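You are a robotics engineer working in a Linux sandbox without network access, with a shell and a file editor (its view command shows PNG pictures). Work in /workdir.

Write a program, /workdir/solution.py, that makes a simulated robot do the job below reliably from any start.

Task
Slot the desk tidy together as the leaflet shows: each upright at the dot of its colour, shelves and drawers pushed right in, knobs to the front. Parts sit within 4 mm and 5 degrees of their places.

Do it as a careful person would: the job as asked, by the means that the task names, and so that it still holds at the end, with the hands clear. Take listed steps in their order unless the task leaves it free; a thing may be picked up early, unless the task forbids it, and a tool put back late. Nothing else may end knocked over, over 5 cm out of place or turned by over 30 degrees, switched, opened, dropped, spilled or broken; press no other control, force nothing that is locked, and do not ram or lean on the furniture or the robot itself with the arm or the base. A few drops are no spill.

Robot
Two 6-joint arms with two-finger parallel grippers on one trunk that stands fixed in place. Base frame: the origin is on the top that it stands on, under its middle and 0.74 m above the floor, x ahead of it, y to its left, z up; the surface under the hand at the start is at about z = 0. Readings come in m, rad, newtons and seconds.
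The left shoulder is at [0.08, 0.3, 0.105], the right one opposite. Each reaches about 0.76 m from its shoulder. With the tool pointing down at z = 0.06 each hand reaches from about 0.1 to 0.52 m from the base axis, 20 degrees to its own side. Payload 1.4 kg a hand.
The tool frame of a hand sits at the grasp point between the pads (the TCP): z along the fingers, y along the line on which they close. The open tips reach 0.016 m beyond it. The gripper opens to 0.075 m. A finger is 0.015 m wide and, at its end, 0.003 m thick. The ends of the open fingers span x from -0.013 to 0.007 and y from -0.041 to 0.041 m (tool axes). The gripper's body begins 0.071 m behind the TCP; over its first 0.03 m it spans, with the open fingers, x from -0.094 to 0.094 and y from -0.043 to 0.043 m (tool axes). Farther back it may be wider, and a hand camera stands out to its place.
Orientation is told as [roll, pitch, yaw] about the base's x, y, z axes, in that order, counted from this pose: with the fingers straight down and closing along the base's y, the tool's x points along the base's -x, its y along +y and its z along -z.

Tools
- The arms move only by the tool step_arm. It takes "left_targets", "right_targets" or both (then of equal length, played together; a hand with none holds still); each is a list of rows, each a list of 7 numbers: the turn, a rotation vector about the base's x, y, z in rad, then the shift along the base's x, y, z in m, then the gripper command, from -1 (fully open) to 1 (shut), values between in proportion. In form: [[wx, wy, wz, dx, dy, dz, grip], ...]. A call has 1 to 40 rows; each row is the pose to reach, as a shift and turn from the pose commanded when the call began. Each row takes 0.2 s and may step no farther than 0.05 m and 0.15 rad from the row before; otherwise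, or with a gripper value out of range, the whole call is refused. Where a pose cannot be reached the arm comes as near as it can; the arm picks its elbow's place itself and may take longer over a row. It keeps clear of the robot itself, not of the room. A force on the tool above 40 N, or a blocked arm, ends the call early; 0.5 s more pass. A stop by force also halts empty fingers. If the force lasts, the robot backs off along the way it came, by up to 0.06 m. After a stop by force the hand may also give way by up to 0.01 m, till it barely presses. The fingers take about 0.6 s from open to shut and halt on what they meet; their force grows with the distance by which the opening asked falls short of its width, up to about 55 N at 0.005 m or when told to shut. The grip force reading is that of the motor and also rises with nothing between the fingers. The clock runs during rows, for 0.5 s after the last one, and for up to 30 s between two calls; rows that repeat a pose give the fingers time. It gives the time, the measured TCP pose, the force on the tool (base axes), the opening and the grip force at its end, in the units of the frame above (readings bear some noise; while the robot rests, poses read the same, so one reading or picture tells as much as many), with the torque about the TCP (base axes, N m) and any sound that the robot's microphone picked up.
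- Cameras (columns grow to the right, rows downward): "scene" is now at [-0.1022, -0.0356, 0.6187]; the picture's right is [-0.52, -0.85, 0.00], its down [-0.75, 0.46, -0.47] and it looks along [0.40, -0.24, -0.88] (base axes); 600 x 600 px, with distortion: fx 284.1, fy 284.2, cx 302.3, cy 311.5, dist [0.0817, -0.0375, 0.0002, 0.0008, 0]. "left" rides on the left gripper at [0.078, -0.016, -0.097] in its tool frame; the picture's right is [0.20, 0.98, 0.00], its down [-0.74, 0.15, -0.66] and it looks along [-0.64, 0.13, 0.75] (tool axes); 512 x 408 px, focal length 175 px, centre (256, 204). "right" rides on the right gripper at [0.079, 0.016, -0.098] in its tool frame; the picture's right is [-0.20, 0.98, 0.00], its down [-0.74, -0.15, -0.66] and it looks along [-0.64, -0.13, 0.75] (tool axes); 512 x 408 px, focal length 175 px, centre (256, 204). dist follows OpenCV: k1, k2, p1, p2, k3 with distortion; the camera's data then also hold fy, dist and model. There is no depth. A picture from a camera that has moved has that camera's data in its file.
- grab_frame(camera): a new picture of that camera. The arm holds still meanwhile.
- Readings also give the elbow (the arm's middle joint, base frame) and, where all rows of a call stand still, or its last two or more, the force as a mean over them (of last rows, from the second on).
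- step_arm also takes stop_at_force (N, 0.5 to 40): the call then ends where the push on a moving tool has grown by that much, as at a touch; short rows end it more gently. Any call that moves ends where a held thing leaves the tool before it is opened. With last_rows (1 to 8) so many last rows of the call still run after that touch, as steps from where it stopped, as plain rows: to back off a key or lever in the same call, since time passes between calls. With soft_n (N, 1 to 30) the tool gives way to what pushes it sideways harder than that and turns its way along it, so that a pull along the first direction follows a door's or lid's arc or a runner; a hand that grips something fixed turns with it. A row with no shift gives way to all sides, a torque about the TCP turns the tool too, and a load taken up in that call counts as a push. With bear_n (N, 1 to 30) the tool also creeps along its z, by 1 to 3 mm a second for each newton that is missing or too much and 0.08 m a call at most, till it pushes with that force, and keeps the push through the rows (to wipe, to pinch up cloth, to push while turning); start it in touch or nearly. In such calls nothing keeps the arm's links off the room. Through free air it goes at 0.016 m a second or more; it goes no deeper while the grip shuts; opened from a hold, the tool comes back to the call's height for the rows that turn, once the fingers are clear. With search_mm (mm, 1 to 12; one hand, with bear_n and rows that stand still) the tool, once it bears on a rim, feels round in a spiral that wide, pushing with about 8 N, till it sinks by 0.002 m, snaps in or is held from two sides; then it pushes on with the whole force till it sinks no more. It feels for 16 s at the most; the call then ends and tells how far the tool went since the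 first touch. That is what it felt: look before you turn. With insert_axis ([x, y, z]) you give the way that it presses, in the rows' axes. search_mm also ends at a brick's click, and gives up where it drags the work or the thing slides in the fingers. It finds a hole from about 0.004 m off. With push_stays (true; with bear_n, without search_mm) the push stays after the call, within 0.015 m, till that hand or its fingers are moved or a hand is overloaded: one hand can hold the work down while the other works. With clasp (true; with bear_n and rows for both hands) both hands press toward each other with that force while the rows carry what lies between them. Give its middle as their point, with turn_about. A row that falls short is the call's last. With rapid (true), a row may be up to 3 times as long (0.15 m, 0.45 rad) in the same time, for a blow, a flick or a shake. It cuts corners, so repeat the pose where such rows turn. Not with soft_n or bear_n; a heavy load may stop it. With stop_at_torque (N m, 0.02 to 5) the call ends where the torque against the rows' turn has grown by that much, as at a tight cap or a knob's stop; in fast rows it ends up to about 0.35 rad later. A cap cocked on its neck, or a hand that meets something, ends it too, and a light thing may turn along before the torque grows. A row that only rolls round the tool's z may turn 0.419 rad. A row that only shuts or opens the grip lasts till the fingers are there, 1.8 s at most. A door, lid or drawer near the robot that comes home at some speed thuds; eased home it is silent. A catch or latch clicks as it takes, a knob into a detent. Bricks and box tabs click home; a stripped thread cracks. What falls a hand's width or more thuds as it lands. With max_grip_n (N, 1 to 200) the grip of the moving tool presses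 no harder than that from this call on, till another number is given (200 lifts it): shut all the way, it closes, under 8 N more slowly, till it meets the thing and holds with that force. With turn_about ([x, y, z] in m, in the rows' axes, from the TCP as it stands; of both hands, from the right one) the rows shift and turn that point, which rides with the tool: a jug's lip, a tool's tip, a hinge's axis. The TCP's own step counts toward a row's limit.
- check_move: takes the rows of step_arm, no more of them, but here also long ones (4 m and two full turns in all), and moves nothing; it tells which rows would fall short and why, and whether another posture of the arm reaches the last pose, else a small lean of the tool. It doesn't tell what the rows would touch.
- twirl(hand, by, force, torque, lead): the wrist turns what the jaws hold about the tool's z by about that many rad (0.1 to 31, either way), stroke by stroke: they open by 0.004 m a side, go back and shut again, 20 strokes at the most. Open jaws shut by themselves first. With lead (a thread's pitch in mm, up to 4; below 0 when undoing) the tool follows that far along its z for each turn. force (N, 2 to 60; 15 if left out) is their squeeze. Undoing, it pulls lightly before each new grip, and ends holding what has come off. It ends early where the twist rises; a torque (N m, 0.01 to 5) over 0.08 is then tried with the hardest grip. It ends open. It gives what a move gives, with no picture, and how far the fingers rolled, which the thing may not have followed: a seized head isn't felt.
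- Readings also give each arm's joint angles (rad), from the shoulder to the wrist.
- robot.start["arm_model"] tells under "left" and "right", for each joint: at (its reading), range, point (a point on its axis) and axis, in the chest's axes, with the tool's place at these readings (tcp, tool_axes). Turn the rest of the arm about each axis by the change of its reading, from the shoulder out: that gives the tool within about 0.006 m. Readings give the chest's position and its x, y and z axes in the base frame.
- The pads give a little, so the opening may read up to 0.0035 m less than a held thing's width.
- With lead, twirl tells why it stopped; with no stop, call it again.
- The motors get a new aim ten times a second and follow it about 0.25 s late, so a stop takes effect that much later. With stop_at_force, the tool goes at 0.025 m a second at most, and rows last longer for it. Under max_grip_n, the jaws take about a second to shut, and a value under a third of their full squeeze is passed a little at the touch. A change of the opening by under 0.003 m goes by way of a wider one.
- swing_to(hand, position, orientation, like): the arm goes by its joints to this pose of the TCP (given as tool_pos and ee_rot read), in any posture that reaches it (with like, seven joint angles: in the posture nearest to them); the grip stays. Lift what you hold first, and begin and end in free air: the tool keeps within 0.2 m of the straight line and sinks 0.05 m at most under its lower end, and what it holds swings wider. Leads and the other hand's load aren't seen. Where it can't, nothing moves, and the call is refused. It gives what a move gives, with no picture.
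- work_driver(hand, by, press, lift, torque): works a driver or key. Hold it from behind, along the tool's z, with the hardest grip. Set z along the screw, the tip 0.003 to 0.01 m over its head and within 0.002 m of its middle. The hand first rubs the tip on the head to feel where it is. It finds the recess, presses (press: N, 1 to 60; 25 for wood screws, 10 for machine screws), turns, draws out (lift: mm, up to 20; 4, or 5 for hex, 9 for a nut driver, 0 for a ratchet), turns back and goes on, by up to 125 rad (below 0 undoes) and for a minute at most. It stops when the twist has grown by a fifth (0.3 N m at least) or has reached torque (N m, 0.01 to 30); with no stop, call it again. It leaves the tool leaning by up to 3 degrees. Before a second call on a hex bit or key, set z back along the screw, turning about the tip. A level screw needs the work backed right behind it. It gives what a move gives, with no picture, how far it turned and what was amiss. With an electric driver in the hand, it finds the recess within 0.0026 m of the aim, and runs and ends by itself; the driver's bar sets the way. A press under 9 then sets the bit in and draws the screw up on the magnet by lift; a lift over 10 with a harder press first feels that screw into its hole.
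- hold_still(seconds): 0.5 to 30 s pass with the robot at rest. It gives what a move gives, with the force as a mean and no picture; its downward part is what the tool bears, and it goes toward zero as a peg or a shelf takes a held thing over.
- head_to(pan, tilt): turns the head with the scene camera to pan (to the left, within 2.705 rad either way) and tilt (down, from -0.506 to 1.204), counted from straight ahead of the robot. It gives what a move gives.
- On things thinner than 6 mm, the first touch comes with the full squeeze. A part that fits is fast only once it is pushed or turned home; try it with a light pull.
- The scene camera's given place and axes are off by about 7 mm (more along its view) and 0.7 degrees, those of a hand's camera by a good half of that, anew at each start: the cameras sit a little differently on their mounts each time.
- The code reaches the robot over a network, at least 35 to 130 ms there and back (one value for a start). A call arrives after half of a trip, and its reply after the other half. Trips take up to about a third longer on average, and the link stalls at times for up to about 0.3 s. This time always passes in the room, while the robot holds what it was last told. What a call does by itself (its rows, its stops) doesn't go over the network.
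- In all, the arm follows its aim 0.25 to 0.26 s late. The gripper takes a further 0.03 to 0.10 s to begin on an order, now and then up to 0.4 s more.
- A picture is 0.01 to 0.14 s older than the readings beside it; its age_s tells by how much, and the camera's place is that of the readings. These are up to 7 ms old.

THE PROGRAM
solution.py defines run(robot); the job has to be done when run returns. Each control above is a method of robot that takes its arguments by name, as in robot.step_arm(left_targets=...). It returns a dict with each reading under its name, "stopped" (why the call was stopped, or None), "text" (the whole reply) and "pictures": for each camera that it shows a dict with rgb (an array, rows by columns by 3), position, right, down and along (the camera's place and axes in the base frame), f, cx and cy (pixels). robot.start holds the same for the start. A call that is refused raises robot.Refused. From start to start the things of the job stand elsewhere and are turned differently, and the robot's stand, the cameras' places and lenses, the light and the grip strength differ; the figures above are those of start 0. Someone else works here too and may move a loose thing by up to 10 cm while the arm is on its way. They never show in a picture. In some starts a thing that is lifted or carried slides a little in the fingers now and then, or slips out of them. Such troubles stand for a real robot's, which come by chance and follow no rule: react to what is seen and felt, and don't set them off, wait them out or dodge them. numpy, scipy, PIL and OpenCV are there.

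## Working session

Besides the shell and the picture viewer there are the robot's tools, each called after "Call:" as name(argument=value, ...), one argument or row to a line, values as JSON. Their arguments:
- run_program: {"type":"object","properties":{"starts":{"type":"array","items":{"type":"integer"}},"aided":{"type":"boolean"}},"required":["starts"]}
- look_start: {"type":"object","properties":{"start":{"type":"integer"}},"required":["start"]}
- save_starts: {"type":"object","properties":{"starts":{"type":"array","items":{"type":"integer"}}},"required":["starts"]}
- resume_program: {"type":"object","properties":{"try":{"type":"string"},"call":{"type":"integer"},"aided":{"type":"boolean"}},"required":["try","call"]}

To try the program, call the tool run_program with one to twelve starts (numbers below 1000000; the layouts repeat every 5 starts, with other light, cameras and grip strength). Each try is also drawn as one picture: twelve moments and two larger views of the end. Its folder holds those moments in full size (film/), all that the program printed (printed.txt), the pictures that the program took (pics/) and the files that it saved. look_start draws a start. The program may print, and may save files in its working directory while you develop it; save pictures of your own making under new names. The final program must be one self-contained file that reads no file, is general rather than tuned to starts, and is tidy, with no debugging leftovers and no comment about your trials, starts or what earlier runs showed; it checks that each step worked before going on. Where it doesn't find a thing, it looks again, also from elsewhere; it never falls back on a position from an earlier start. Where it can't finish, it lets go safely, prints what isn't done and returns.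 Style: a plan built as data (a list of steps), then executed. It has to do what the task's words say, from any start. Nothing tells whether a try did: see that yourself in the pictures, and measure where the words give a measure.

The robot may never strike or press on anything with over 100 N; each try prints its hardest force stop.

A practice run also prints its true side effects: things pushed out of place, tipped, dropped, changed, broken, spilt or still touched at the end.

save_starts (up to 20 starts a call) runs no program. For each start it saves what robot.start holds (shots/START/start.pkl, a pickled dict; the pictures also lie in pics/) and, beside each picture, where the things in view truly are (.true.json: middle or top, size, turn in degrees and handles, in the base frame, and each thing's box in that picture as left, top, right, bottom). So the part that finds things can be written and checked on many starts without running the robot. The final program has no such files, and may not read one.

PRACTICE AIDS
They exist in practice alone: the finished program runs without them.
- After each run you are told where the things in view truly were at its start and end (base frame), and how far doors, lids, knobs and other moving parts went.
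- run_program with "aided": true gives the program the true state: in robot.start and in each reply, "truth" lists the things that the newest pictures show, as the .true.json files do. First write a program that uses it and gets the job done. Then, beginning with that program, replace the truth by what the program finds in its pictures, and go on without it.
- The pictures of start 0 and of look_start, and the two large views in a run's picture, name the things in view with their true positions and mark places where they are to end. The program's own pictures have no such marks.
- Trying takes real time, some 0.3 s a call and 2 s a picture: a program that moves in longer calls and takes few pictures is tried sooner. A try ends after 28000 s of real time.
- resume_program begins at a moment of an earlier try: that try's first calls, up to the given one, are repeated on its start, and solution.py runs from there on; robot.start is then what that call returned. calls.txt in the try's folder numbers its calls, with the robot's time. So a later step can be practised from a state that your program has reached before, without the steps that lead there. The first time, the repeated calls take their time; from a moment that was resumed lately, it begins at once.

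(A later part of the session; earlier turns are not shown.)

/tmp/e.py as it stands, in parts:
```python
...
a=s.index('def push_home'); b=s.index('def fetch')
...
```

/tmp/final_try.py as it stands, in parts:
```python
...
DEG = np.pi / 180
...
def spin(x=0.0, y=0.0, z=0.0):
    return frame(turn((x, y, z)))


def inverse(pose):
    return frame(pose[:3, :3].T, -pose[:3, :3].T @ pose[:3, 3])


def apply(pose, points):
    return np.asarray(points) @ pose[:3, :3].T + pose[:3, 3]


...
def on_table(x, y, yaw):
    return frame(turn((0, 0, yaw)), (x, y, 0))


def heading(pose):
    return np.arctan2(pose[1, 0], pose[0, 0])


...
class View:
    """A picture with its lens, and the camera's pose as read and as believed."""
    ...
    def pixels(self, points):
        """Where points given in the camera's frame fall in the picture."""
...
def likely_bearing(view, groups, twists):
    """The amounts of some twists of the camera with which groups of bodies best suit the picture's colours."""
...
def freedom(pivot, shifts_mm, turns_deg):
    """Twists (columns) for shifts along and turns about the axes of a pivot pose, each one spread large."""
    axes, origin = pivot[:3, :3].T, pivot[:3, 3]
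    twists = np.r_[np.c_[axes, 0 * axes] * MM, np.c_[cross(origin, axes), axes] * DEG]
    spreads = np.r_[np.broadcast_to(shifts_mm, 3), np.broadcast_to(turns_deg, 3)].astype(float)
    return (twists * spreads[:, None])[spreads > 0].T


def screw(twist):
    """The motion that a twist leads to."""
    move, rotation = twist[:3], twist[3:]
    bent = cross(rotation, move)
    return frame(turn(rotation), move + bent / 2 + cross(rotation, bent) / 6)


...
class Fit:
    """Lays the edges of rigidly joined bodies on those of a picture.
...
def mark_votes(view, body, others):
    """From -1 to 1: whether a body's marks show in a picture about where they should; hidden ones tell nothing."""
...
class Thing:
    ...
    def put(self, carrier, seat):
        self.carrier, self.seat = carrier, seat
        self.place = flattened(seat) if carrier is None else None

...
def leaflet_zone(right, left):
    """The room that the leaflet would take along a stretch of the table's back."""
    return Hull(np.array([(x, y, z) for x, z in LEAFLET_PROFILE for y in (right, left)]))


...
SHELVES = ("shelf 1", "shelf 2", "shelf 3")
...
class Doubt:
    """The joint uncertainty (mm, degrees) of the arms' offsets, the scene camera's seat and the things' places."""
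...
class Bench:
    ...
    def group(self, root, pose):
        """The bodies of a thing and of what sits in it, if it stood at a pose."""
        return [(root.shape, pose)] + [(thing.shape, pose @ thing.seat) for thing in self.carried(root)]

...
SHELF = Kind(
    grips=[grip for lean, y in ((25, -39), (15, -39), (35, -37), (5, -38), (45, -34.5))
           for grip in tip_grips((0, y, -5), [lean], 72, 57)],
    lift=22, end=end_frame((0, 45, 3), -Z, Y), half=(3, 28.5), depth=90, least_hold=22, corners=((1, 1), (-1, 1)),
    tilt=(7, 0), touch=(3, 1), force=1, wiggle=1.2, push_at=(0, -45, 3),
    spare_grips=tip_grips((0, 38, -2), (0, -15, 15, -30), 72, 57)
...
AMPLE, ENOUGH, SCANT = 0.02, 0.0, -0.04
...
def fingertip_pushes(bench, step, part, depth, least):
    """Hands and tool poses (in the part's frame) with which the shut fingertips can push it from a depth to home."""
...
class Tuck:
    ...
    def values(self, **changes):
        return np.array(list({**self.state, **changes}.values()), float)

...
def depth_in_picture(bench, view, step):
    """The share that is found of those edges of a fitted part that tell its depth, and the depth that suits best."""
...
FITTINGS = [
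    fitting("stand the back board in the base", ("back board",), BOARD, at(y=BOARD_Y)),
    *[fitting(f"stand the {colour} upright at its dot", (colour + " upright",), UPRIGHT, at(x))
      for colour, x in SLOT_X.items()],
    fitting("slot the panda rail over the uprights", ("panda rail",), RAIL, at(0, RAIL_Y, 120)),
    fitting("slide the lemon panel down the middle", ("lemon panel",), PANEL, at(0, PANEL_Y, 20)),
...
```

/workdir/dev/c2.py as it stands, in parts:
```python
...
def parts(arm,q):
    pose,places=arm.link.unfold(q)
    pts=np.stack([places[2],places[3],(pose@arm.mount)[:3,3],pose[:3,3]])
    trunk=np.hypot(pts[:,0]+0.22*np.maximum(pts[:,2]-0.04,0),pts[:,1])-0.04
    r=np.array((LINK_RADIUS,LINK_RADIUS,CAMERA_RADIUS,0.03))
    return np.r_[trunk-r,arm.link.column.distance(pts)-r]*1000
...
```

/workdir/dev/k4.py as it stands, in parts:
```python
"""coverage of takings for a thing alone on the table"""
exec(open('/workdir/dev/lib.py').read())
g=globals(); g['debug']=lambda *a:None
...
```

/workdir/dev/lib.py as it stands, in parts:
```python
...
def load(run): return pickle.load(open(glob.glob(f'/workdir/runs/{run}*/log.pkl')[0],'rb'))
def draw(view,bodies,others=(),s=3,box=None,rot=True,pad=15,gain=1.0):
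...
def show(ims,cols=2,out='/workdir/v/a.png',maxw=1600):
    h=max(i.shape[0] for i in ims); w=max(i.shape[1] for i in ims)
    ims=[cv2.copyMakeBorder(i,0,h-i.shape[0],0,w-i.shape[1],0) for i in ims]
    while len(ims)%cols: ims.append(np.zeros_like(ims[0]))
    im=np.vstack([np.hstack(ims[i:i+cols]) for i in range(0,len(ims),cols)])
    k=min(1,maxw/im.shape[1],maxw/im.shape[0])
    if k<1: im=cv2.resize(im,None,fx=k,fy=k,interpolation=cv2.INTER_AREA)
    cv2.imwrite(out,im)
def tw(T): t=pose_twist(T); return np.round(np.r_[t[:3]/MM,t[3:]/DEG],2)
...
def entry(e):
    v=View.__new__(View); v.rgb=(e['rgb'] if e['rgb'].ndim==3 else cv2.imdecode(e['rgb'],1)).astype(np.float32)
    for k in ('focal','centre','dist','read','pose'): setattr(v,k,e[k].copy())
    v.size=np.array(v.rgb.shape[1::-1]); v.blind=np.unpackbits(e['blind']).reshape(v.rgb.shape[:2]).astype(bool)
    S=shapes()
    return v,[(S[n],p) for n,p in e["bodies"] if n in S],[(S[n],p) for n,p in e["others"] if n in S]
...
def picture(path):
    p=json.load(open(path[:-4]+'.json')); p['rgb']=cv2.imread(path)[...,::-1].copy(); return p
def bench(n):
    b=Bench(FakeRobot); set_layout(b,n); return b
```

```bash
cd /workdir; cat dev/mont.py; ls runs/027_start100/pics | grep png | tail -62 | tr '\n' ' '; grep -n grab runs/027_start100/calls.txt | tail -62 | tr '\n' ';'
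```

```text
import sys,cv2,numpy as np
def mont(files,out,cols=3,scale=1.0,rot=True,crop=None):
    ims=[]
    for f in files:
        im=cv2.imread(f) if isinstance(f,str) else f
        if crop: im=im[crop[1]:crop[3],crop[0]:crop[2]]
        if rot: im=im[::-1,::-1]
        im=cv2.resize(im,None,fx=scale,fy=scale,interpolation=cv2.INTER_CUBIC)
        if isinstance(f,str): cv2.putText(im,f.split('/')[-1][:-4],(4,14),0,0.45,(0,255,255),1)
        ims.append(im)
    h=max(i.shape[0] for i in ims); w=max(i.shape[1] for i in ims)
    ims=[cv2.copyMakeBorder(i,0,h-i.shape[0],0,w-i.shape[1],0) for i in ims]
    while len(ims)%cols: ims.append(np.zeros_like(ims[0]))
    cv2.imwrite(out,np.vstack([np.hstack(ims[i:i+cols]) for i in range(0,len(ims),cols)]))
if __name__=='__main__':
    import glob
    run=glob.glob('/workdir/runs/'+sys.argv[1]+'*')[0]; cols=int(sys.argv[2]); sc=float(sys.argv[3])
    fs=[glob.glob(f'{run}/pics/{n}*.png')[0] for n in sys.argv[4:]]
    mont(fs,'/workdir/v/a.png',cols,sc)
609_right.png 616_right.png 619_right.png 621_right.png 626_right.png 642_right.png 649_left.png 654_right.png 660_right.png 664_right.png 667_scene.png 670_right.png 672_right.png 678_right.png 681_right.png 683_right.png 686_right.png 701_right.png 706_right.png 710_right.png 721_right.png 725_right.png 728_scene.png 731_right.png 733_right.png 739_right.png 742_right.png 745_right.png 749_right.png 764_right.png 772_left.png 777_right.png 786_right.png 791_left.png 794_scene.png 798_right.png 800_right.png 809_right.png 811_right.png 818_right.png 821_right.png 823_right.png 829_right.png 832_right.png 834_right.png 838_right.png 852_right.png 857_right.png 860_right.png 868_right.png 872_right.png 874_right.png 881_right.png 886_left.png 891_right.png 895_left.png 899_right.png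 903_left.png 907_right.png 912_left.png 916_right.png 920_left.png 560:560 1220.4 s grab_frame;567:567 1228.7 s grab_frame;569:569 1235.3 s grab_frame;571:571 1236.8 s grab_frame;576:576 1241.5 s grab_frame;592:592 1270.5 s grab_frame;599:599 1293.8 s grab_frame;603:603 1314.8 s grab_frame;609:609 1324.8 s grab_frame;613:613 1332.2 s grab_frame;616:616 1343.2 s grab_frame;619:619 1353.1 s grab_frame;621:621 1354.9 s grab_frame;627:627 1362.6 s grab_frame;630:630 1375.3 s grab_frame;632:632 1377.0 s grab_frame;635:635 1379.4 s grab_frame;650:650 1406.1 s grab_frame;655:655 1413.8 s grab_frame;658:658 1424.5 s grab_frame;669:669 1443.7 s grab_frame;673:673 1451.6 s grab_frame;676:676 1461.9 s grab_frame;679:679 1472.8 s grab_frame;681:681 1474.6 s grab_frame;687:687 1482.5 s grab_frame;690:690 1498.7 s grab_frame;693:693 1501.3 s grab_frame;697:697 1504.7 s grab_frame;712:712 1531.4 s grab_frame;719:719 1556.2 s grab_frame;724:724 1578.7 s grab_frame;733:733 1596.1 s grab_frame;738:738 1616.1 s grab_frame;740:740 1627.3 s grab_frame;744:744 1640.4 s grab_frame;746:746 1642.4 s grab_frame;755:755 1652.5 s grab_frame;757:757 1660.7 s grab_frame;764:764 1669.4 s grab_frame;767:767 1678.8 s grab_frame;769:769 1680.6 s grab_frame;775:775 1688.5 s grab_frame;778:778 1702.0 s grab_frame;780:780 1703.8 s grab_frame;784:784 1707.3 s grab_frame;797:797 1732.1 s grab_frame;802:802 1740.4 s grab_frame;805:805 1746.8 s grab_frame;813:813 1761.6 s grab_frame;817:817 1768.6 s grab_frame;819:819 1773.6 s grab_frame;826:826 1784.8 s grab_frame;831:831 1803.7 s grab_frame;835:835 1824.4 s grab_frame;839:839 1843.9 s grab_frame;843:843 1866.9 s grab_frame;847:847 1886.7 s grab_frame;851:851 1909.5 s grab_frame;855:855 1929.1 s grab_frame;859:859 1951.8 s grab_frame;863:863 1971.1 s grab_frame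;
```

```bash
cd /workdir; python3 dev/mont.py 027_start100 4 0.75 794 798 800 809 811 818 821 823 829 832 838 852 857 860 868 874 881 886 891 895
```

```text
(no output)
```

View /workdir/v/a.png

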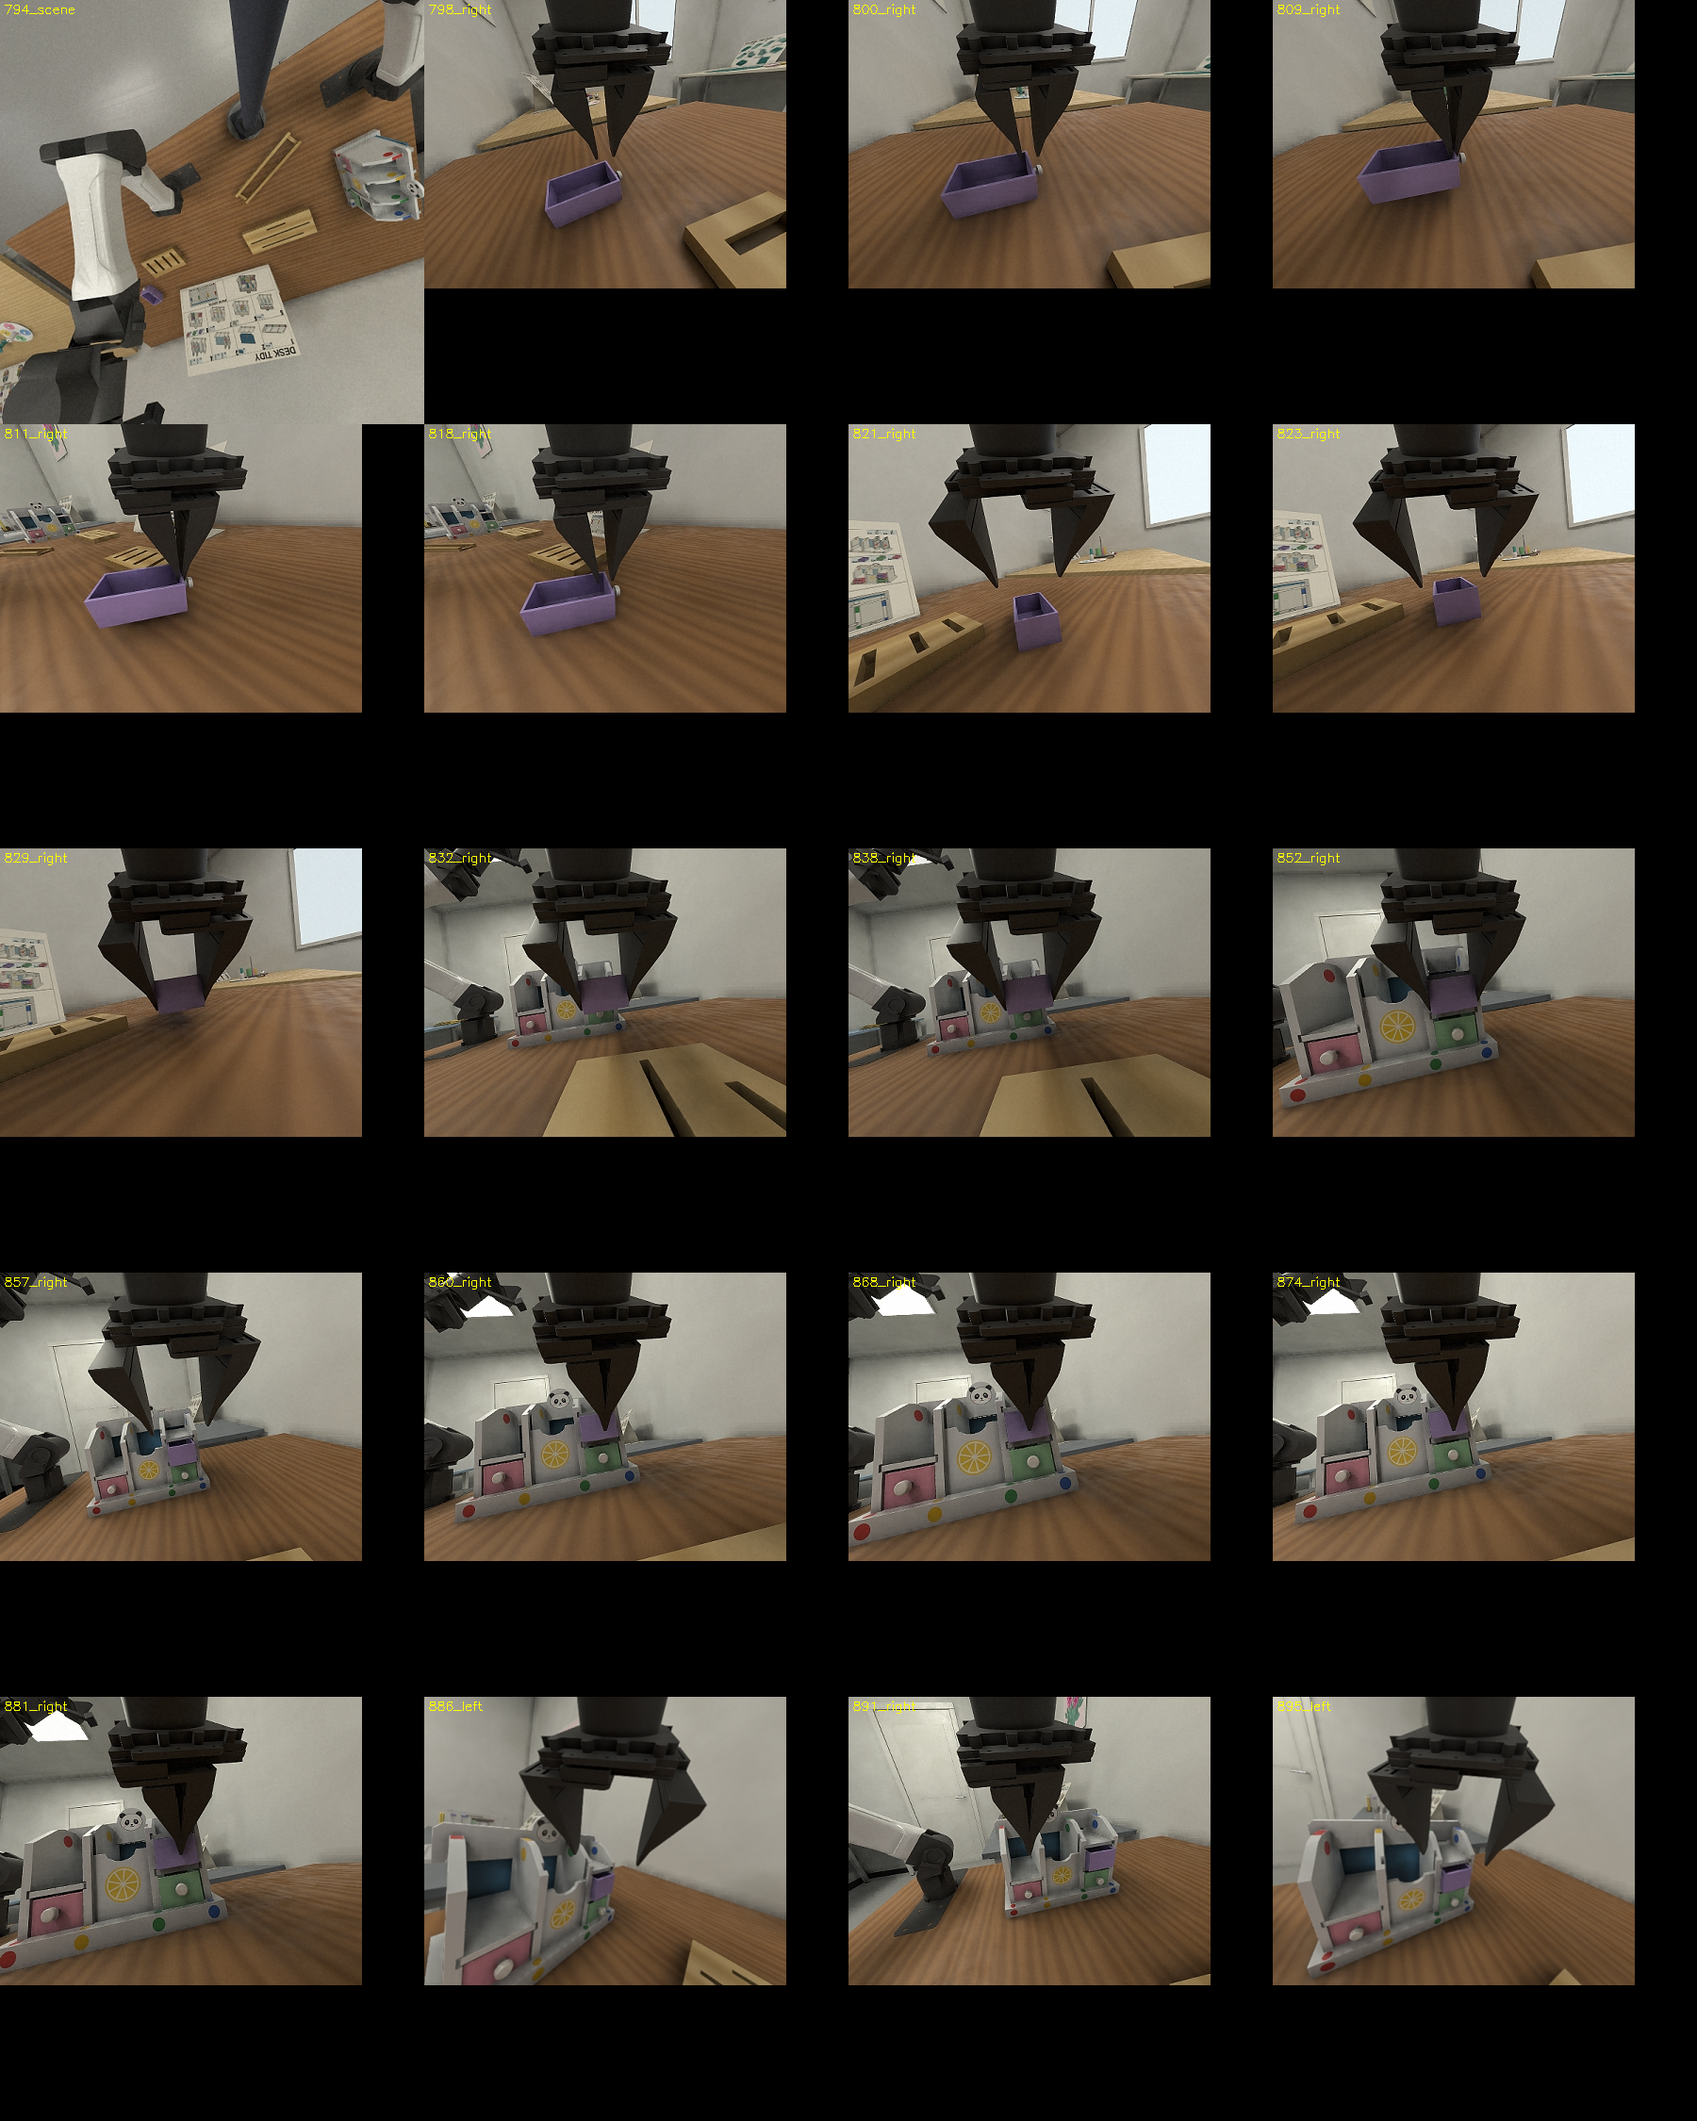

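```bash
cd /workdir; ls runs/027_start100/pics | grep scene.png | tr '\n' ' '; cat runs/027_start100/pics/794_scene.json; echo; cat dev/lib.py | head -60; cat dev/build.sh; cat dev/e4.py; cat dev/prelude.py | head -80
```

```text
000_scene.png 010_scene.png 014_scene.png 077_scene.png 130_scene.png 178_scene.png 254_scene.png 304_scene.png 351_scene.png 398_scene.png 443_scene.png 520_scene.png 578_scene.png 667_scene.png 728_scene.png 794_scene.png {"position": [-0.0995, -0.0361, 0.6212], "right": [-0.5127, -0.8586, 0.0], "down": [-0.7454, 0.4451, -0.4963], "along": [0.4261, -0.2545, -0.8681], "f": 281.1, "cx": 302.3, "cy": 311.5, "fy": 281.2, "dist": [0.0817, -0.0375, 0.0002, 0.0008, 0], "model": "radial", "age_s": 0.126}
import glob,pickle,sys,time
for f in sorted(glob.glob('/workdir/src/[a-y]_*.py')): exec(compile(open(f).read(),f,'exec'))
np.set_printoptions(precision=3,suppress=True,linewidth=170)
def load(run): return pickle.load(open(glob.glob(f'/workdir/runs/{run}*/log.pkl')[0],'rb'))
def draw(view,bodies,others=(),s=3,box=None,rot=True,pad=15,gain=1.0):
    o=Outline(view,bodies,others,2)
    im=np.clip(view.rgb[...,::-1]*gain,0,255).astype(np.uint8)
    if box is None:
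        box=[0,0,*view.size] if not o.count else [*np.maximum(o.pixels.min(0)-pad,0).astype(int),*np.minimum(o.pixels.max(0)+pad,view.size).astype(int)]
    c=cv2.resize(im[box[1]:box[3],box[0]:box[2]],None,fx=s,fy=s,interpolation=cv2.INTER_CUBIC)
    if o.count:
        m,_=o.support(np.zeros(o.count),0.8)
        for p,k in zip(o.pixels,m):
            q=((p-box[:2]+0.5)*s-0.5)*8
            cv2.circle(c,(int(q[0]),int(q[1])),8,(0,255,0) if k>0.4 else (0,0,255),-1,cv2.LINE_AA,3)
    return c[::-1,::-1].copy() if rot else c
def show(ims,cols=2,out='/workdir/v/a.png',maxw=1600):
    h=max(i.shape[0] for i in ims); w=max(i.shape[1] for i in ims)
    ims=[cv2.copyMakeBorder(i,0,h-i.shape[0],0,w-i.shape[1],0) for i in ims]
    while len(ims)%cols: ims.append(np.zeros_like(ims[0]))
    im=np.vstack([np.hstack(ims[i:i+cols]) for i in range(0,len(ims),cols)])
    k=min(1,maxw/im.shape[1],maxw/im.shape[0])
    if k<1: im=cv2.resize(im,None,fx=k,fy=k,interpolation=cv2.INTER_AREA)
    cv2.imwrite(out,im)
def tw(T): t=pose_twist(T); return np.round(np.r_[t[:3]/MM,t[3:]/DEG],2)
exec(open('/workdir/dev/prelude.py').read())
class FakeRobot: start=pickle.load(open('/workdir/shots/3/start.pkl','rb'))
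_b=None
def shapes():
    global _b
    if _b is None: _b={k:t.shape for k,t in Bench(FakeRobot).things.items()}
    return _b
def entry(e):
    v=View.__new__(View); v.rgb=(e['rgb'] if e['rgb'].ndim==3 else cv2.imdecode(e['rgb'],1)).astype(np.float32)
    for k in ('focal','centre','dist','read','pose'): setattr(v,k,e[k].copy())
    v.size=np.array(v.rgb.shape[1::-1]); v.blind=np.unpackbits(e['blind']).reshape(v.rgb.shape[:2]).astype(bool)
    S=shapes()
    return v,[(S[n],p) for n,p in e["bodies"] if n in S],[(S[n],p) for n,p in e["others"] if n in S]
import json
def picture(path):
    p=json.load(open(path[:-4]+'.json')); p['rgb']=cv2.imread(path)[...,::-1].copy(); return p
def bench(n):
    b=Bench(FakeRobot); set_layout(b,n); return b
#!/bin/bash
cd /workdir; cat src/[a-y]_*.py dev/prelude.py "$@" > solution.py
PEEK = False
def peek(t, tag, play=None):
    a = t.hold.arm; F = t.mouth[:3, :3].T @ a.force * t.signs; m = t.measured; seen = ''
    if PEEK and play != 0:
        with supposing(t.bench):
            view = a.look(); b = t.bench; r = b.base
            fit = Fit(view, b.group(r, r.pose), freedom(view.pose, 2, 0.6), b.strangers(r), 8)
            r.seat = fit.motion @ r.pose
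            refit_held(b, t.hold, view); seen = t.measured
    debug(f'  > {tag:8s}', m, 'F', F.round(1), 'seen', seen)
_run = run
def run(robot):
    try: _run(robot)
    finally: save_log()
def peek_push(b, a, step, depth): debug('  > nudge', round(depth, 1), ((b.base.pose @ step.mouth)[:3, :3].T @ a.force).round(1))
import pickle, sys
np.set_printoptions(precision=2, suppress=True, linewidth=170)
LOG = []
def tw(T):
    t = pose_twist(T); return np.round(np.r_[t[:3] / MM, t[3:] / DEG], 2)
NOW = [0]
DEBUG = open('debug.txt', 'w', buffering=1) if __name__ != '__main__' and 'STUB' not in globals() else None
np.set_printoptions(legacy='1.25')
def debug(*a): print(f'{NOW[0]:6.1f}', *a, file=DEBUG)
NAMES = {}
def keep(tag, view, bodies, others, fit=None):
    if not hasattr(view, 'kept'): view.kept = cv2.imencode('.jpg', view.rgb.round().astype(np.uint8), [cv2.IMWRITE_JPEG_QUALITY, 96])[1]
    LOG.append(dict(tag=tag, t=NOW[0], rgb=view.kept, focal=view.focal, centre=view.centre, dist=view.dist, read=view.read, pose=view.pose.copy(), blind=np.packbits(view.blind),
        bodies=[(NAMES.get(id(s)), p) for s, p in bodies], others=[(NAMES.get(id(s)), p) for s, p in others], motion=None if fit is None else fit.motion, quality=None if fit is None else fit.quality))
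TRACE = []
def trace(a):
    r = a.reply; h = a.hand; NOW[0] = r['t']
    if r['stopped'] or 'reach' in r['text'] or 'sound' in r['text'] or 'heard' in r['text']: debug('NOTE', r['stopped'], [l for l in r['text'].split('\n') if not l.startswith(('left_', 'right_', 'chest', 'head', 't:'))])
    TRACE.append(dict(hand=h, t=r['t'], aim=a.aim.copy(), reading=a.joints.copy(), way=a.way.copy(), force=a.force.copy(), torque=np.array(r[h + '_torque']), q=np.array(r[h + '_joint angles']), pos=np.array(r[h+'_tool_pos']), text=r['text'][-300:]))
def which_layout(robot):
    L = robot.start.get('truth', [dict(name='desk tidy base', centre=(0.247, 0.114))])
    while isinstance(L, dict): L = L.get('things') or L.get('scene') or sum((v if isinstance(v, list) else [] for v in L.values()), [])
    c = [t['centre'] for t in L if t['name'] == 'desk tidy base'][0]
    return int(np.argmin([np.hypot(c[0] - x, c[1] - y) for x, y, _ in LAYOUTS['base']]))
def save_log():
    pickle.dump(TRACE, open('trace.pkl', 'wb'))
    pickle.dump(LOG, open('log.pkl', 'wb'))
TRUE = {'desk tidy base': 'base', 'long board holder': 'long holder', 'short board holder': 'short holder', 'desk tidy leaflet': 'leaflet',
        'pink mini drawer': 'pink drawer', 'green mini drawer': 'mint drawer', 'purple mini drawer': 'purple drawer'}
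LAYOUTS = {'base': [(0.257,-0.309,-95),(0.297,0.102,-74),(0.248,0.089,-84),(0.247,0.114,-91),(0.259,0.105,-112)],
 'long holder': [(0.42,-0.063,-93),(0.387,0.402,-89),(0.416,0.364,-94),(0.421,0.387,-90),(0.386,0.404,-75)],
 'short holder': [(0.327,-0.526,-90),(0.318,-0.13,-65),(0.2,-0.143,-88),(0.235,-0.119,-73),(0.146,-0.13,-68)],
 'shelf rest': [(0.171,-0.009,-65),(0.194,0.38,-69),(0.24,0.366,-85),(0.223,0.405,-77),(0.192,0.385,-101)],
 'pink drawer': [(0.18,-0.607,-117),(0.205,-0.274,-92),(0.224,-0.276,-92),(0.22,-0.269,-87),(0.237,-0.275,-94)],
 'mint drawer': [(0.194,-0.76,-120),(0.276,-0.393,-54),(0.199,-0.367,-89),(0.197,-0.368,-118),(0.254,-0.379,-55)],
 'purple drawer': [(0.452,-0.693,-85),(0.416,-0.303,-103),(0.362,-0.252,-83),(0.405,-0.18,-102),(0.48,-0.176,-73)]}
def set_layout(b, n):
    T = b.things
    NAMES.update({id(t.shape): k for k, t in T.items()})
    for k, v in LAYOUTS.items():
        T[k].put(None, on_table(v[n][0], v[n][1], v[n][2] * DEG) @ shift(y=0.006 * ('drawer' in k)))
    for c, x in (('green', -57), ('red', -19), ('blue', 19), ('yellow', 57)): T[c + ' upright'].put(T['short holder'], shift(x * MM))
_kit = unpacked_kit
def unpacked_kit():
    things = _kit(); NAMES.update({id(t.shape): k for k, t in things.items()}); return things

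def checkpoint(b, number):
    if 'STUB' in globals(): return ''
    name = lambda c: None if c is None else 'Ground' if c is Ground else getattr(c, 'name', None) or c.hand
    state = dict(number=number, t=NOW[0], things={k: (name(t.carrier), t.seat, t.place) for k, t in b.things.items()}, fitted={PLAN.index(s): p.name for s, p in b.fitted.items()}, doubt=b.doubt.matrix, head=(b.head.read, b.head.fix),
                 arms=[{k: v for k, v in vars(a).items() if k not in ('robot', 'link', 'told', 'reply')} for a in b.arms], links=[vars(a.link) for a in b.arms])
    pickle.dump(state, open(f'state{number}.pkl', 'wb')); return ''
def restore(b, state):
    owners = {**b.things, **{a.hand: a for a in b.arms}, None: None, 'Ground': Ground}
    for k, (c, seat, place) in state['things'].items(): t = b.things[k]; t.carrier, t.seat, t.place = owners[c], seat, place
    b.fitted = {PLAN[k]: b.things[p] for k, p in state['fitted'].items()}
    b.doubt.matrix = state['doubt']; b.head.read, b.head.fix = state['head']
    for a, v, l in zip(b.arms, state['arms'], state['links']): vars(a).update(v); vars(a.link).update(l)
```

```bash
cd /workdir; cat > dev/h1.py <<'E'
exec(open('/workdir/dev/lib.py').read())
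import glob
ims=[]
for f in sorted(glob.glob('/workdir/runs/027_start100/pics/*scene.png')):
    v=View(picture(f)); p=v.pixels(apply(inverse(v.pose),np.array([0.452,-0.693,0.018]))).astype(int)
    im=cv2.imread(f)[p[1]-35:p[1]+45,p[0]-45:p[0]+35]
    im=cv2.resize(im,None,fx=4,fy=4,interpolation=cv2.INTER_CUBIC); cv2.putText(im,f.split('/')[-1][:3],(4,14),0,0.5,(0,255,255),1); ims.append(im)
show(ims,4)
E
python3 dev/h1.py; ls runs/027_start100/pics | grep png | head -24 | tr '\n' ' '
```

```text
000_left.png 000_right.png 000_scene.png 010_scene.png 014_scene.png 017_right.png 020_right.png 024_right.png 026_right.png 034_right.png 038_right.png 045_right.png 054_left.png 056_left.png 064_left.png 068_left.png 076_left.png 077_scene.png 082_left.png 084_left.png 092_left.png 096_left.png 098_left.png 103_left.png 
```

View /workdir/v/a.png

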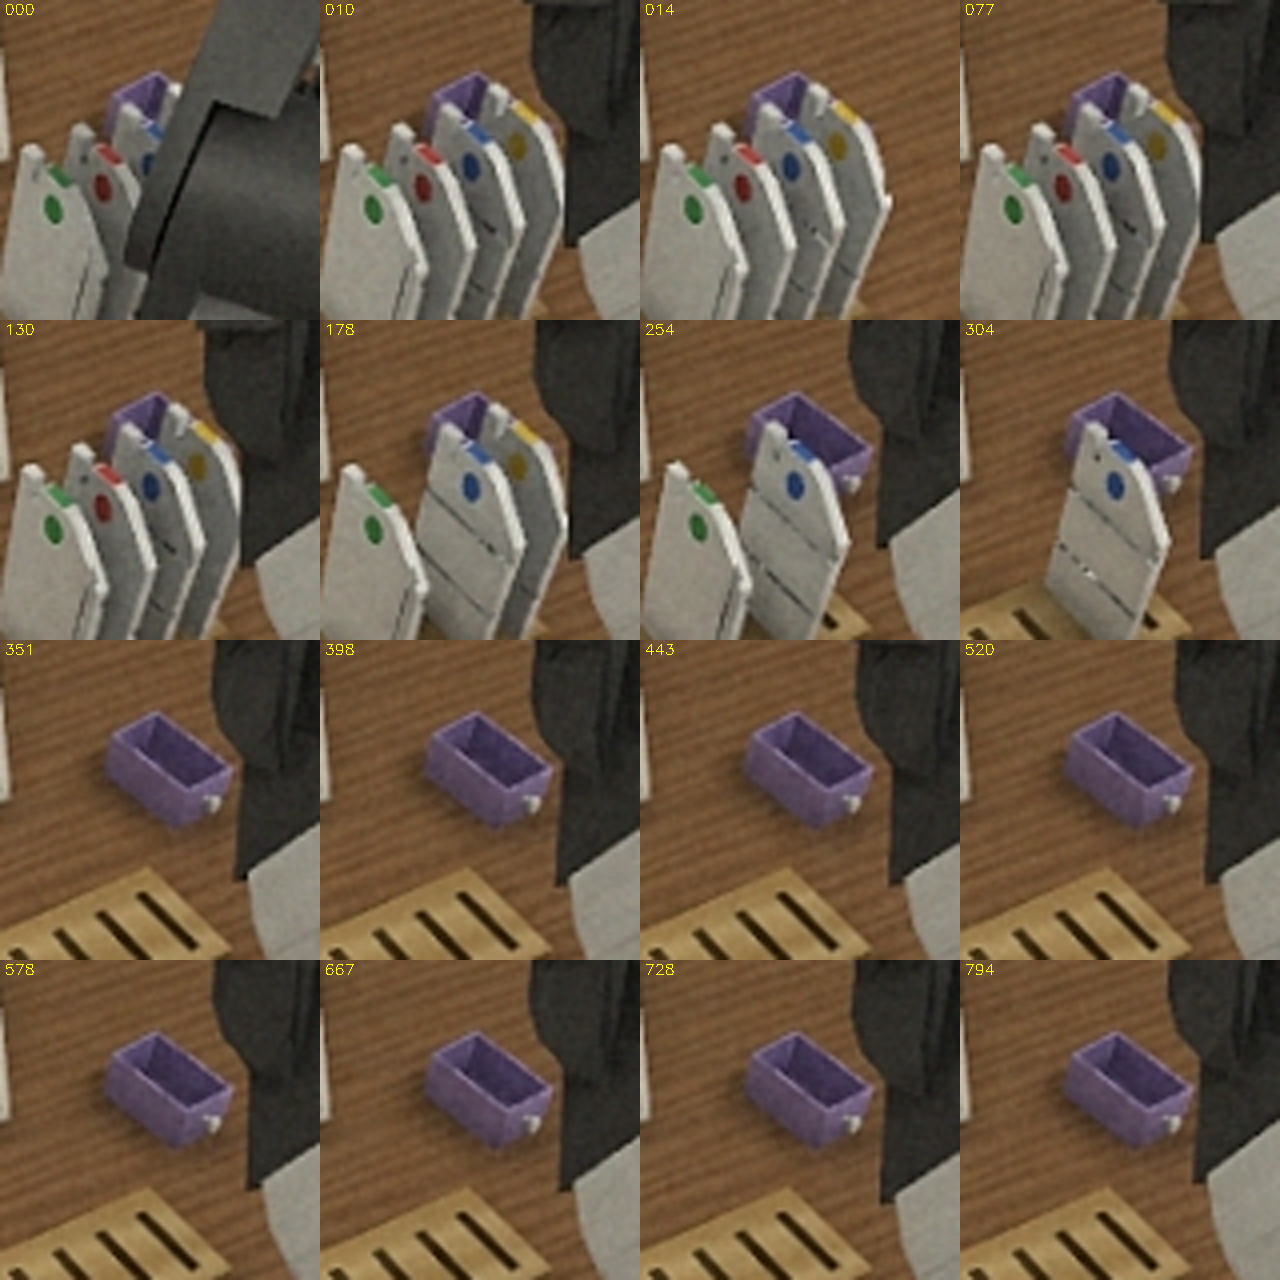

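```bash
cd /workdir; cat > dev/h2.py <<'E'
STUB=1
exec(open('/workdir/dev/lib.py').read())
import glob
b=bench(0); b.base.put(None,on_table(0.328,0.246,0.2*DEG))
names=iter(SHELVES)
for s in FITTINGS:
    p=b.things[next(names) if s.kind is SHELF else s.parts[0]]; p.put(b.base,s.home); b.fitted[s]=p
b.zones=[leaflet_zone(-0.55,-0.15)]
s=FITTINGS[7]
for d in (60,70,80,85,88):
    print(d,[(a.hand,tw(t).round().tolist()) for a,t in islice(fingertip_pushes(b,s,b.fitted[s],d,SCANT),2)])
ims=[]
for n in (881,886,891,895,899,903):
    f=glob.glob(f'/workdir/runs/027_start100/pics/{n}*.png')[0]; v=View(picture(f)); arm=b.arms['right' in f]
    b.doubt=Doubt({b.head: (6, 6, 9, 0.7, 0.7, 0.7),**{arm: (0.7, 0.7, 1, 3, 2.3, 3.3, 2, 2, 2) for arm in b.arms},**{thing: (0, 0, 0) for thing in b.things.values()}})
    g=b.group(b.base,b.base.pose)
    tws=freedom(v.pose,8,3); am=likely_bearing(v,[g],tws); v.pose=screw(tws@am)@v.pose
    v.blind=v.rgb.mean(2)<60
    for sp in (6,2):
        fit=Fit(v,g,freedom(b.base.pose,sp,sp/3),[],16); v.pose=inverse(fit.motion)@v.pose
    print(n,round(fit.quality,2),tw(inverse(b.base.pose)@v.pose),[np.round(depth_in_picture(b,v,s),2) for s in FITTINGS[7:]])
    ims.append(draw(v,g,s=3))
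show(ims,3)
E
python3 dev/h2.py
```

```text
   0.0 push right [ 0.    0.77 -0.64] [-0.   -0.64 -0.77]
   0.0 push right [ 0.    0.77 -0.64] [-0.71 -0.45 -0.54]
60 [('right', [-0.0, -61.0, 8.0, -98.0, 98.0, 45.0]), ('right', [-0.0, -61.0, 8.0, -57.0, 137.0, 64.0])]
   0.0 push right [ 0.    0.77 -0.64] [-0.   -0.64 -0.77]
   0.0 push right [ 0.    0.77 -0.64] [-0.71 -0.45 -0.54]
70 [('right', [-0.0, -61.0, 8.0, -98.0, 98.0, 45.0]), ('right', [-0.0, -61.0, 8.0, -57.0, 137.0, 64.0])]
   0.0 push right [ 0.    0.77 -0.64] [-0.   -0.64 -0.77]
   0.0 push right [ 0.    0.77 -0.64] [-0.71 -0.45 -0.54]
80 [('right', [-0.0, -61.0, 8.0, -98.0, 98.0, 45.0]), ('right', [-0.0, -61.0, 8.0, -57.0, 137.0, 64.0])]
   0.0 push right [ 0.    0.77 -0.64] [-0.   -0.64 -0.77]
   0.0 push right [ 0.    0.77 -0.64] [-0.71 -0.45 -0.54]
85 [('right', [-0.0, -61.0, 8.0, -98.0, 98.0, 45.0]), ('right', [-0.0, -61.0, 8.0, -57.0, 137.0, 64.0])]
   0.0 push right [ 0.    0.77 -0.64] [-0.   -0.64 -0.77]
   0.0 push right [ 0.    0.77 -0.64] [-0.71 -0.45 -0.54]
88 [('right', [-0.0, -61.0, 8.0, -98.0, 98.0, 45.0]), ('right', [-0.0, -61.0, 8.0, -57.0, 137.0, 64.0])]
   0.0 seen shelf 1 believed 0.0 [(0.15, 0.0), (0.12, -5.0), (0.11, -10.0), (0.07, -64.9)]
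   0.0 seen shelf 2 believed 0.0 [(0.15, -70.2), (0.12, -79.6), (0.1, -74.4), (0.09, -65.4)]
   0.0 seen shelf 3 believed 0.0 [(0.24, -10.8), (0.24, -6.1), (0.23, -15.0), (0.18, -39.2)]
   0.0 seen pink drawer believed 0.0 [(0.15, -5.6), (0.11, 0.7), (0.11, -9.2), (0.09, -14.7)]
   0.0 seen mint drawer believed 0.0 [(0.14, -3.6), (0.08, 0.3), (0.08, -46.3), (0.07, -10.1)]
   0.0 seen purple drawer believed 0.0 [(0.25, -4.4), (0.23, -2.7), (0.18, -35.3), (0.14, -49.7)]
881 0.16 [  45.83 -193.68   67.86   18.44  107.16  141.29] [array([ 0.15, 90.04]), array([ 0.15, 19.79]), array([ 0.24, 79.19]), array([ 0.15, 83.43]), array([ 0.14, 85.44]), array([ 0.25, 84.59])]
   0.0 seen shelf 1 believed 0.0 [(0.79, 0.3), (0.26, -4.7), (0.21, -7.9), (0.04, -43.3)]
   0.0 seen shelf 2 believed 0.0 [(0.49, -1.7), (0.35, -5.6), (0.28, -9.1), (0.12, -13.4)]
   0.0 seen shelf 3 believed 0.0 [(0.67, 1.5), (0.48, -5.2), (0.44, -8.8), (0.16, -18.6)]
   0.0 seen pink drawer believed 0.0 [(0.62, 1.5), (0.31, -4.4), (0.22, -49.7), (0.2, -46.3)]
   0.0 seen mint drawer believed 0.0 [(0.63, -1.7), (0.62, -2.5), (0.32, -7.1), (0.19, -21.6)]
   0.0 seen purple drawer believed 0.0 [(0.52, -9.6), (0.51, -9.0), (0.5, -10.7), (0.1, -0.0)]
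886 0.45 [-101.71 -173.38  174.17   40.49  101.55   87.38] [array([ 0.79, 90.29]), array([ 0.49, 88.25]), array([ 0.67, 91.47]), array([ 0.62, 90.49]), array([ 0.63, 87.28]), array([ 0.52, 79.45])]
   0.0 seen shelf 1 believed 0.0 [(0.84, 1.2), (0.81, -0.9), (0.3, -7.4), (0.24, -38.8)]
   0.0 seen shelf 2 believed 0.0 [(0.58, -7.1), (0.49, -7.4), (0.41, -0.5), (0.41, -11.2)]
   0.0 seen shelf 3 believed 0.0 [(0.8, 2.0), (0.5, -5.1), (0.46, -15.0), (0.38, -17.4)]
   0.0 seen pink drawer believed 0.0 [(0.84, 1.0), (0.83, 2.0), (0.27, -10.5), (0.21, -33.4)]
   0.0 seen mint drawer believed 0.0 [(0.82, -2.9), (0.8, -1.9), (0.35, -9.2), (0.34, -11.1)]
   0.0 seen purple drawer believed 0.0 [(0.6, -9.2), (0.55, -9.8), (0.54, -10.3), (0.18, -14.7)]
891 0.6 [ -79.42 -222.9   198.97   17.79  145.61  102.31] [array([ 0.84, 91.19]), array([ 0.58, 82.89]), array([ 0.8 , 91.95]), array([ 0.84, 90.03]), array([ 0.82, 86.1 ]), array([ 0.6 , 79.83])]
   0.0 seen shelf 1 believed 0.0 [(0.75, 0.9), (0.27, -4.5), (0.23, -46.9), (0.13, -7.4)]
   0.0 seen shelf 2 believed 0.0 [(0.46, -2.0), (0.46, -46.6), (0.46, -3.4), (0.41, -9.1)]
   0.0 seen shelf 3 believed 0.0 [(0.48, -2.1), (0.41, -4.1), (0.27, -10.7), (0.12, -14.6)]
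   0.0 seen pink drawer believed 0.0 [(0.61, 0.8), (0.33, -2.9), (0.12, -26.5), (0.07, -10.2)]
   0.0 seen mint drawer believed 0.0 [(0.54, -2.9), (0.54, -2.3), (0.27, -30.0), (0.22, -7.3)]
   0.0 seen purple drawer believed 0.0 [(0.5, -8.8), (0.48, -9.5), (0.47, -11.4), (0.19, 0.6)]
895 0.51 [ -29.52 -191.15  205.34   27.96  128.87   88.25] [array([ 0.75, 90.93]), array([ 0.46, 88.03]), array([ 0.48, 87.93]), array([ 0.61, 89.85]), array([ 0.54, 86.08]), array([ 0.5 , 80.23])]
   0.0 seen shelf 1 believed 0.0 [(0.58, -7.2), (0.56, -6.2), (0.49, -2.0), (0.34, -10.5)]
   0.0 seen shelf 2 believed 0.0 [(0.34, -7.0), (0.29, -3.9), (0.21, -17.8), (0.13, -21.0)]
   0.0 seen shelf 3 believed 0.0 [(0.14, -12.1), (0.1, -19.5), (0.1, -23.3), (0.07, 0.3)]
   0.0 seen pink drawer believed 0.0 [(0.07, -0.3), (0.03, -5.1), (0.02, -9.4), (0.0, -89.0)]
   0.0 seen mint drawer believed 0.0 [(0.24, -7.3), (0.12, -11.8), (0.06, -0.3), (0.0, -89.0)]
   0.0 seen purple drawer believed 0.0 [(0.28, -2.3), (0.24, -4.4), (0.19, -9.0), (0.15, -20.4)]
899 0.13 [ -89.39 -218.53  206.96   26.47  134.85  115.12] [array([ 0.58, 82.82]), array([ 0.34, 83.02]), array([ 0.14, 77.85]), array([ 0.07, 88.74]), array([ 0.24, 81.7 ]), array([ 0.28, 86.68])]
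   0.0 seen shelf 1 believed 0.0 [(0.75, 0.9), (0.27, -4.4), (0.15, -7.5), (0.11, -40.8)]
   0.0 seen shelf 2 believed 0.0 [(0.47, -1.8), (0.46, -3.4), (0.39, -8.9), (0.36, -50.8)]
   0.0 seen shelf 3 believed 0.0 [(0.5, -1.4), (0.41, -4.0), (0.28, -9.0), (0.08, -23.7)]
   0.0 seen pink drawer believed 0.0 [(0.62, 1.7), (0.31, -3.5), (0.1, -26.1), (0.05, -9.8)]
   0.0 seen mint drawer believed 0.0 [(0.63, -2.7), (0.61, -1.5), (0.28, -29.9), (0.26, -7.1)]
   0.0 seen purple drawer believed 0.0 [(0.55, -8.2), (0.54, -8.8), (0.44, -12.6), (0.22, 0.8)]
903 0.5 [ -30.32 -193.19  204.59   28.24  128.74   87.92] [array([ 0.75, 90.88]), array([ 0.47, 88.23]), array([ 0.5 , 88.62]), array([ 0.62, 90.75]), array([ 0.63, 86.27]), array([ 0.55, 80.8 ])]
```

View /workdir/v/a.png

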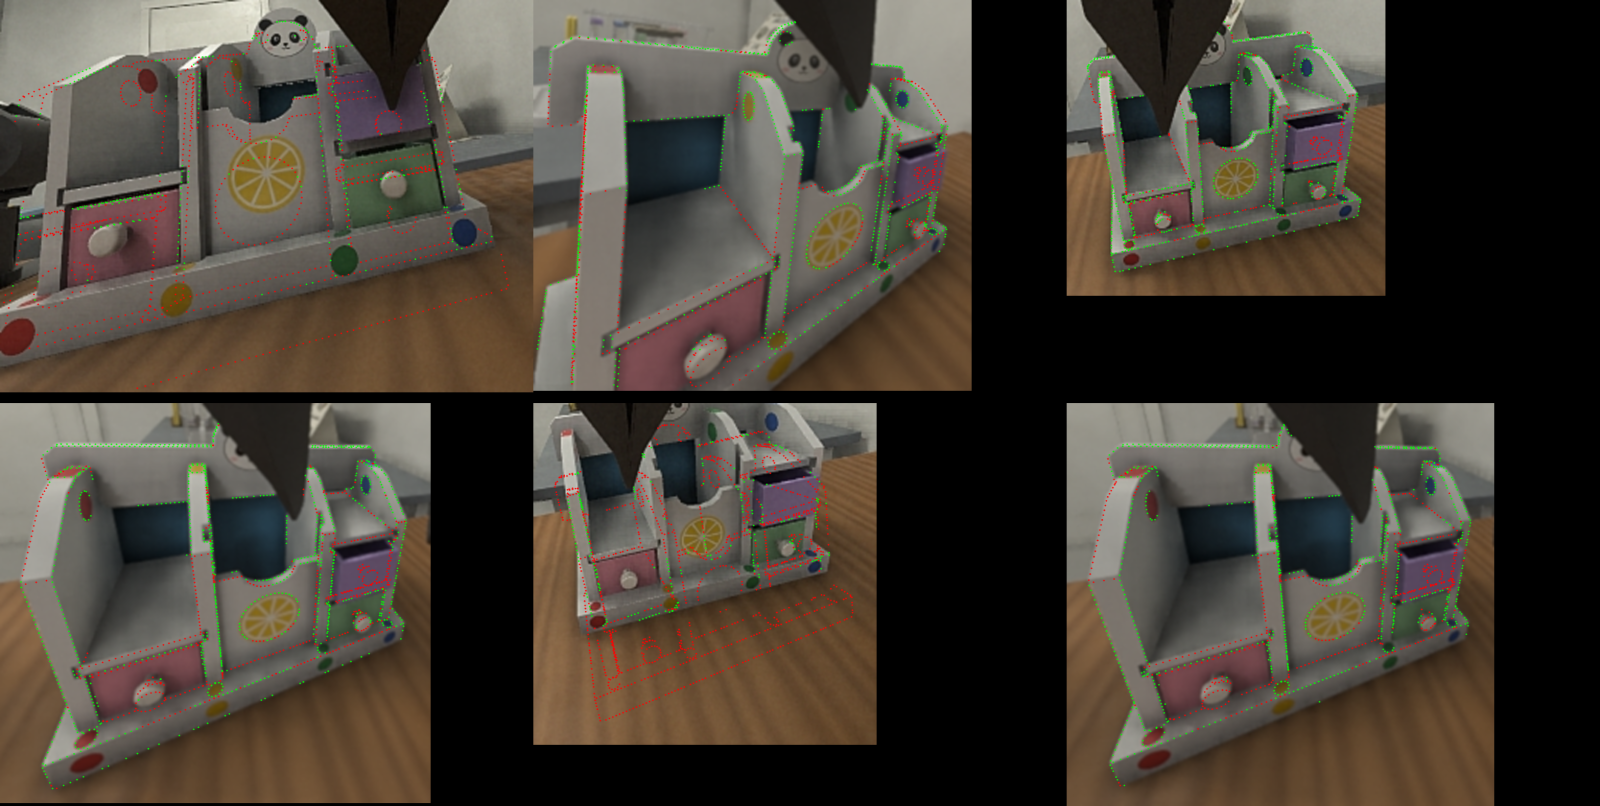

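```bash
cd /workdir; grep -n "keep(" src/*.py | cut -c1-170; ls -d runs/02[12]* | tr '\n' ' '; cat > dev/h3.py <<'E'
STUB=1
exec(open('/workdir/dev/lib.py').read())
rows=[]
for run in sys.argv[1:]:
    for e in pickle.load(open(run+'/log.pkl','rb')):
        if len(e['bodies'])==1 and 'drawer' in (e['bodies'][0][0] or '') and e['tag'].startswith('find') and e['quality'] and e['quality']>0.41:
            v,bs,ot=entry(e); s,p=bs[0]; p=e['motion']@p
            own,fl=(mark_votes(v,(s,p@spin(z=a)),ot) for a in (0,np.pi))
            rows.append((run[-7:],e['t'],e['bodies'][0][0],v.size[0]==600,round(e['quality'],2),round(own,2),round(fl,2),round(heading(p)/DEG)))
for head in (True,False):
    R=[r for r in rows if r[3]==head]; d=np.array([r[5]-r[6] for r in R])
    print('head' if head else 'hand',len(R),np.histogram(d,[-2,-.5,-.25,-.05,.05,.25,.5,.75,1,2.1])[0])
    for r in R:
        if r[5]-r[6]<(-0.05 if head else 0.3): print(r)
E
python3 - <<'E'
import pickle,collections
L=pickle.load(open('/workdir/runs/022_start50/log.pkl','rb')) if __import__('os').path.exists('/workdir/runs/022_start50/log.pkl') else None
print(L and collections.Counter(e['tag'] for e in L))
E
```

```text
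src/h_bench.py:214:            keep("find", view, self.group(root, root.place), self.strangers(root), fit)
src/h_bench.py:266:            keep("refit", view, [part.body], others, fits[-1])
src/i_survey.py:76:            keep("drop " + part.name, views[-1], [before], [thing.body for thing in others])
src/l_handle.py:35:        keep("held", view, [(part.shape, start)], others, fit)
src/m_tuck.py:223:    keep("depth", view, [(part.shape, base @ step.home)], others)
runs/021_start37 runs/021_start38 runs/021_start39 runs/021_start42 runs/021_start43 runs/021_start44 runs/021_start70 runs/022_start47 runs/022_start48 runs/022_start49 runs/022_start51 runs/022_start56 runs/022_start71 runs/022_start85 None
```

```bash
cd /workdir; export OMP_NUM_THREADS=1; (python3 dev/h3.py runs/021_start* > /tmp/h3a.txt 2>&1 &) ; timeout 550 python3 dev/h3.py runs/022_start* > /tmp/h3b.txt 2>&1; sleep 15; cat /tmp/h3a.txt /tmp/h3b.txt | head -80
```

```text
head 256 [  0   0   0  33  34  14  16 113  46]
hand 79 [ 0  0  0  0  2  8 10 47 12]
('start38', 1297.2, 'pink drawer', False, 0.7, 0.11, 0.0, -136)
('start42', 1386.1, 'mint drawer', False, 0.6, 0.28, 0.0, -135)
('start43', 1547.1, 'pink drawer', False, 0.72, 0.29, 0.0, -136)
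('start44', 1334.0, 'pink drawer', False, 0.77, 0.23, 0.0, -135)
head 214 [ 0  0  0 31 46 23  6 64 44]
hand 73 [ 0  0  0  0  1  5  9 53  5]
('start85', 96.3, 'purple drawer', False, 0.48, 0.07, 0.0, -80)
```

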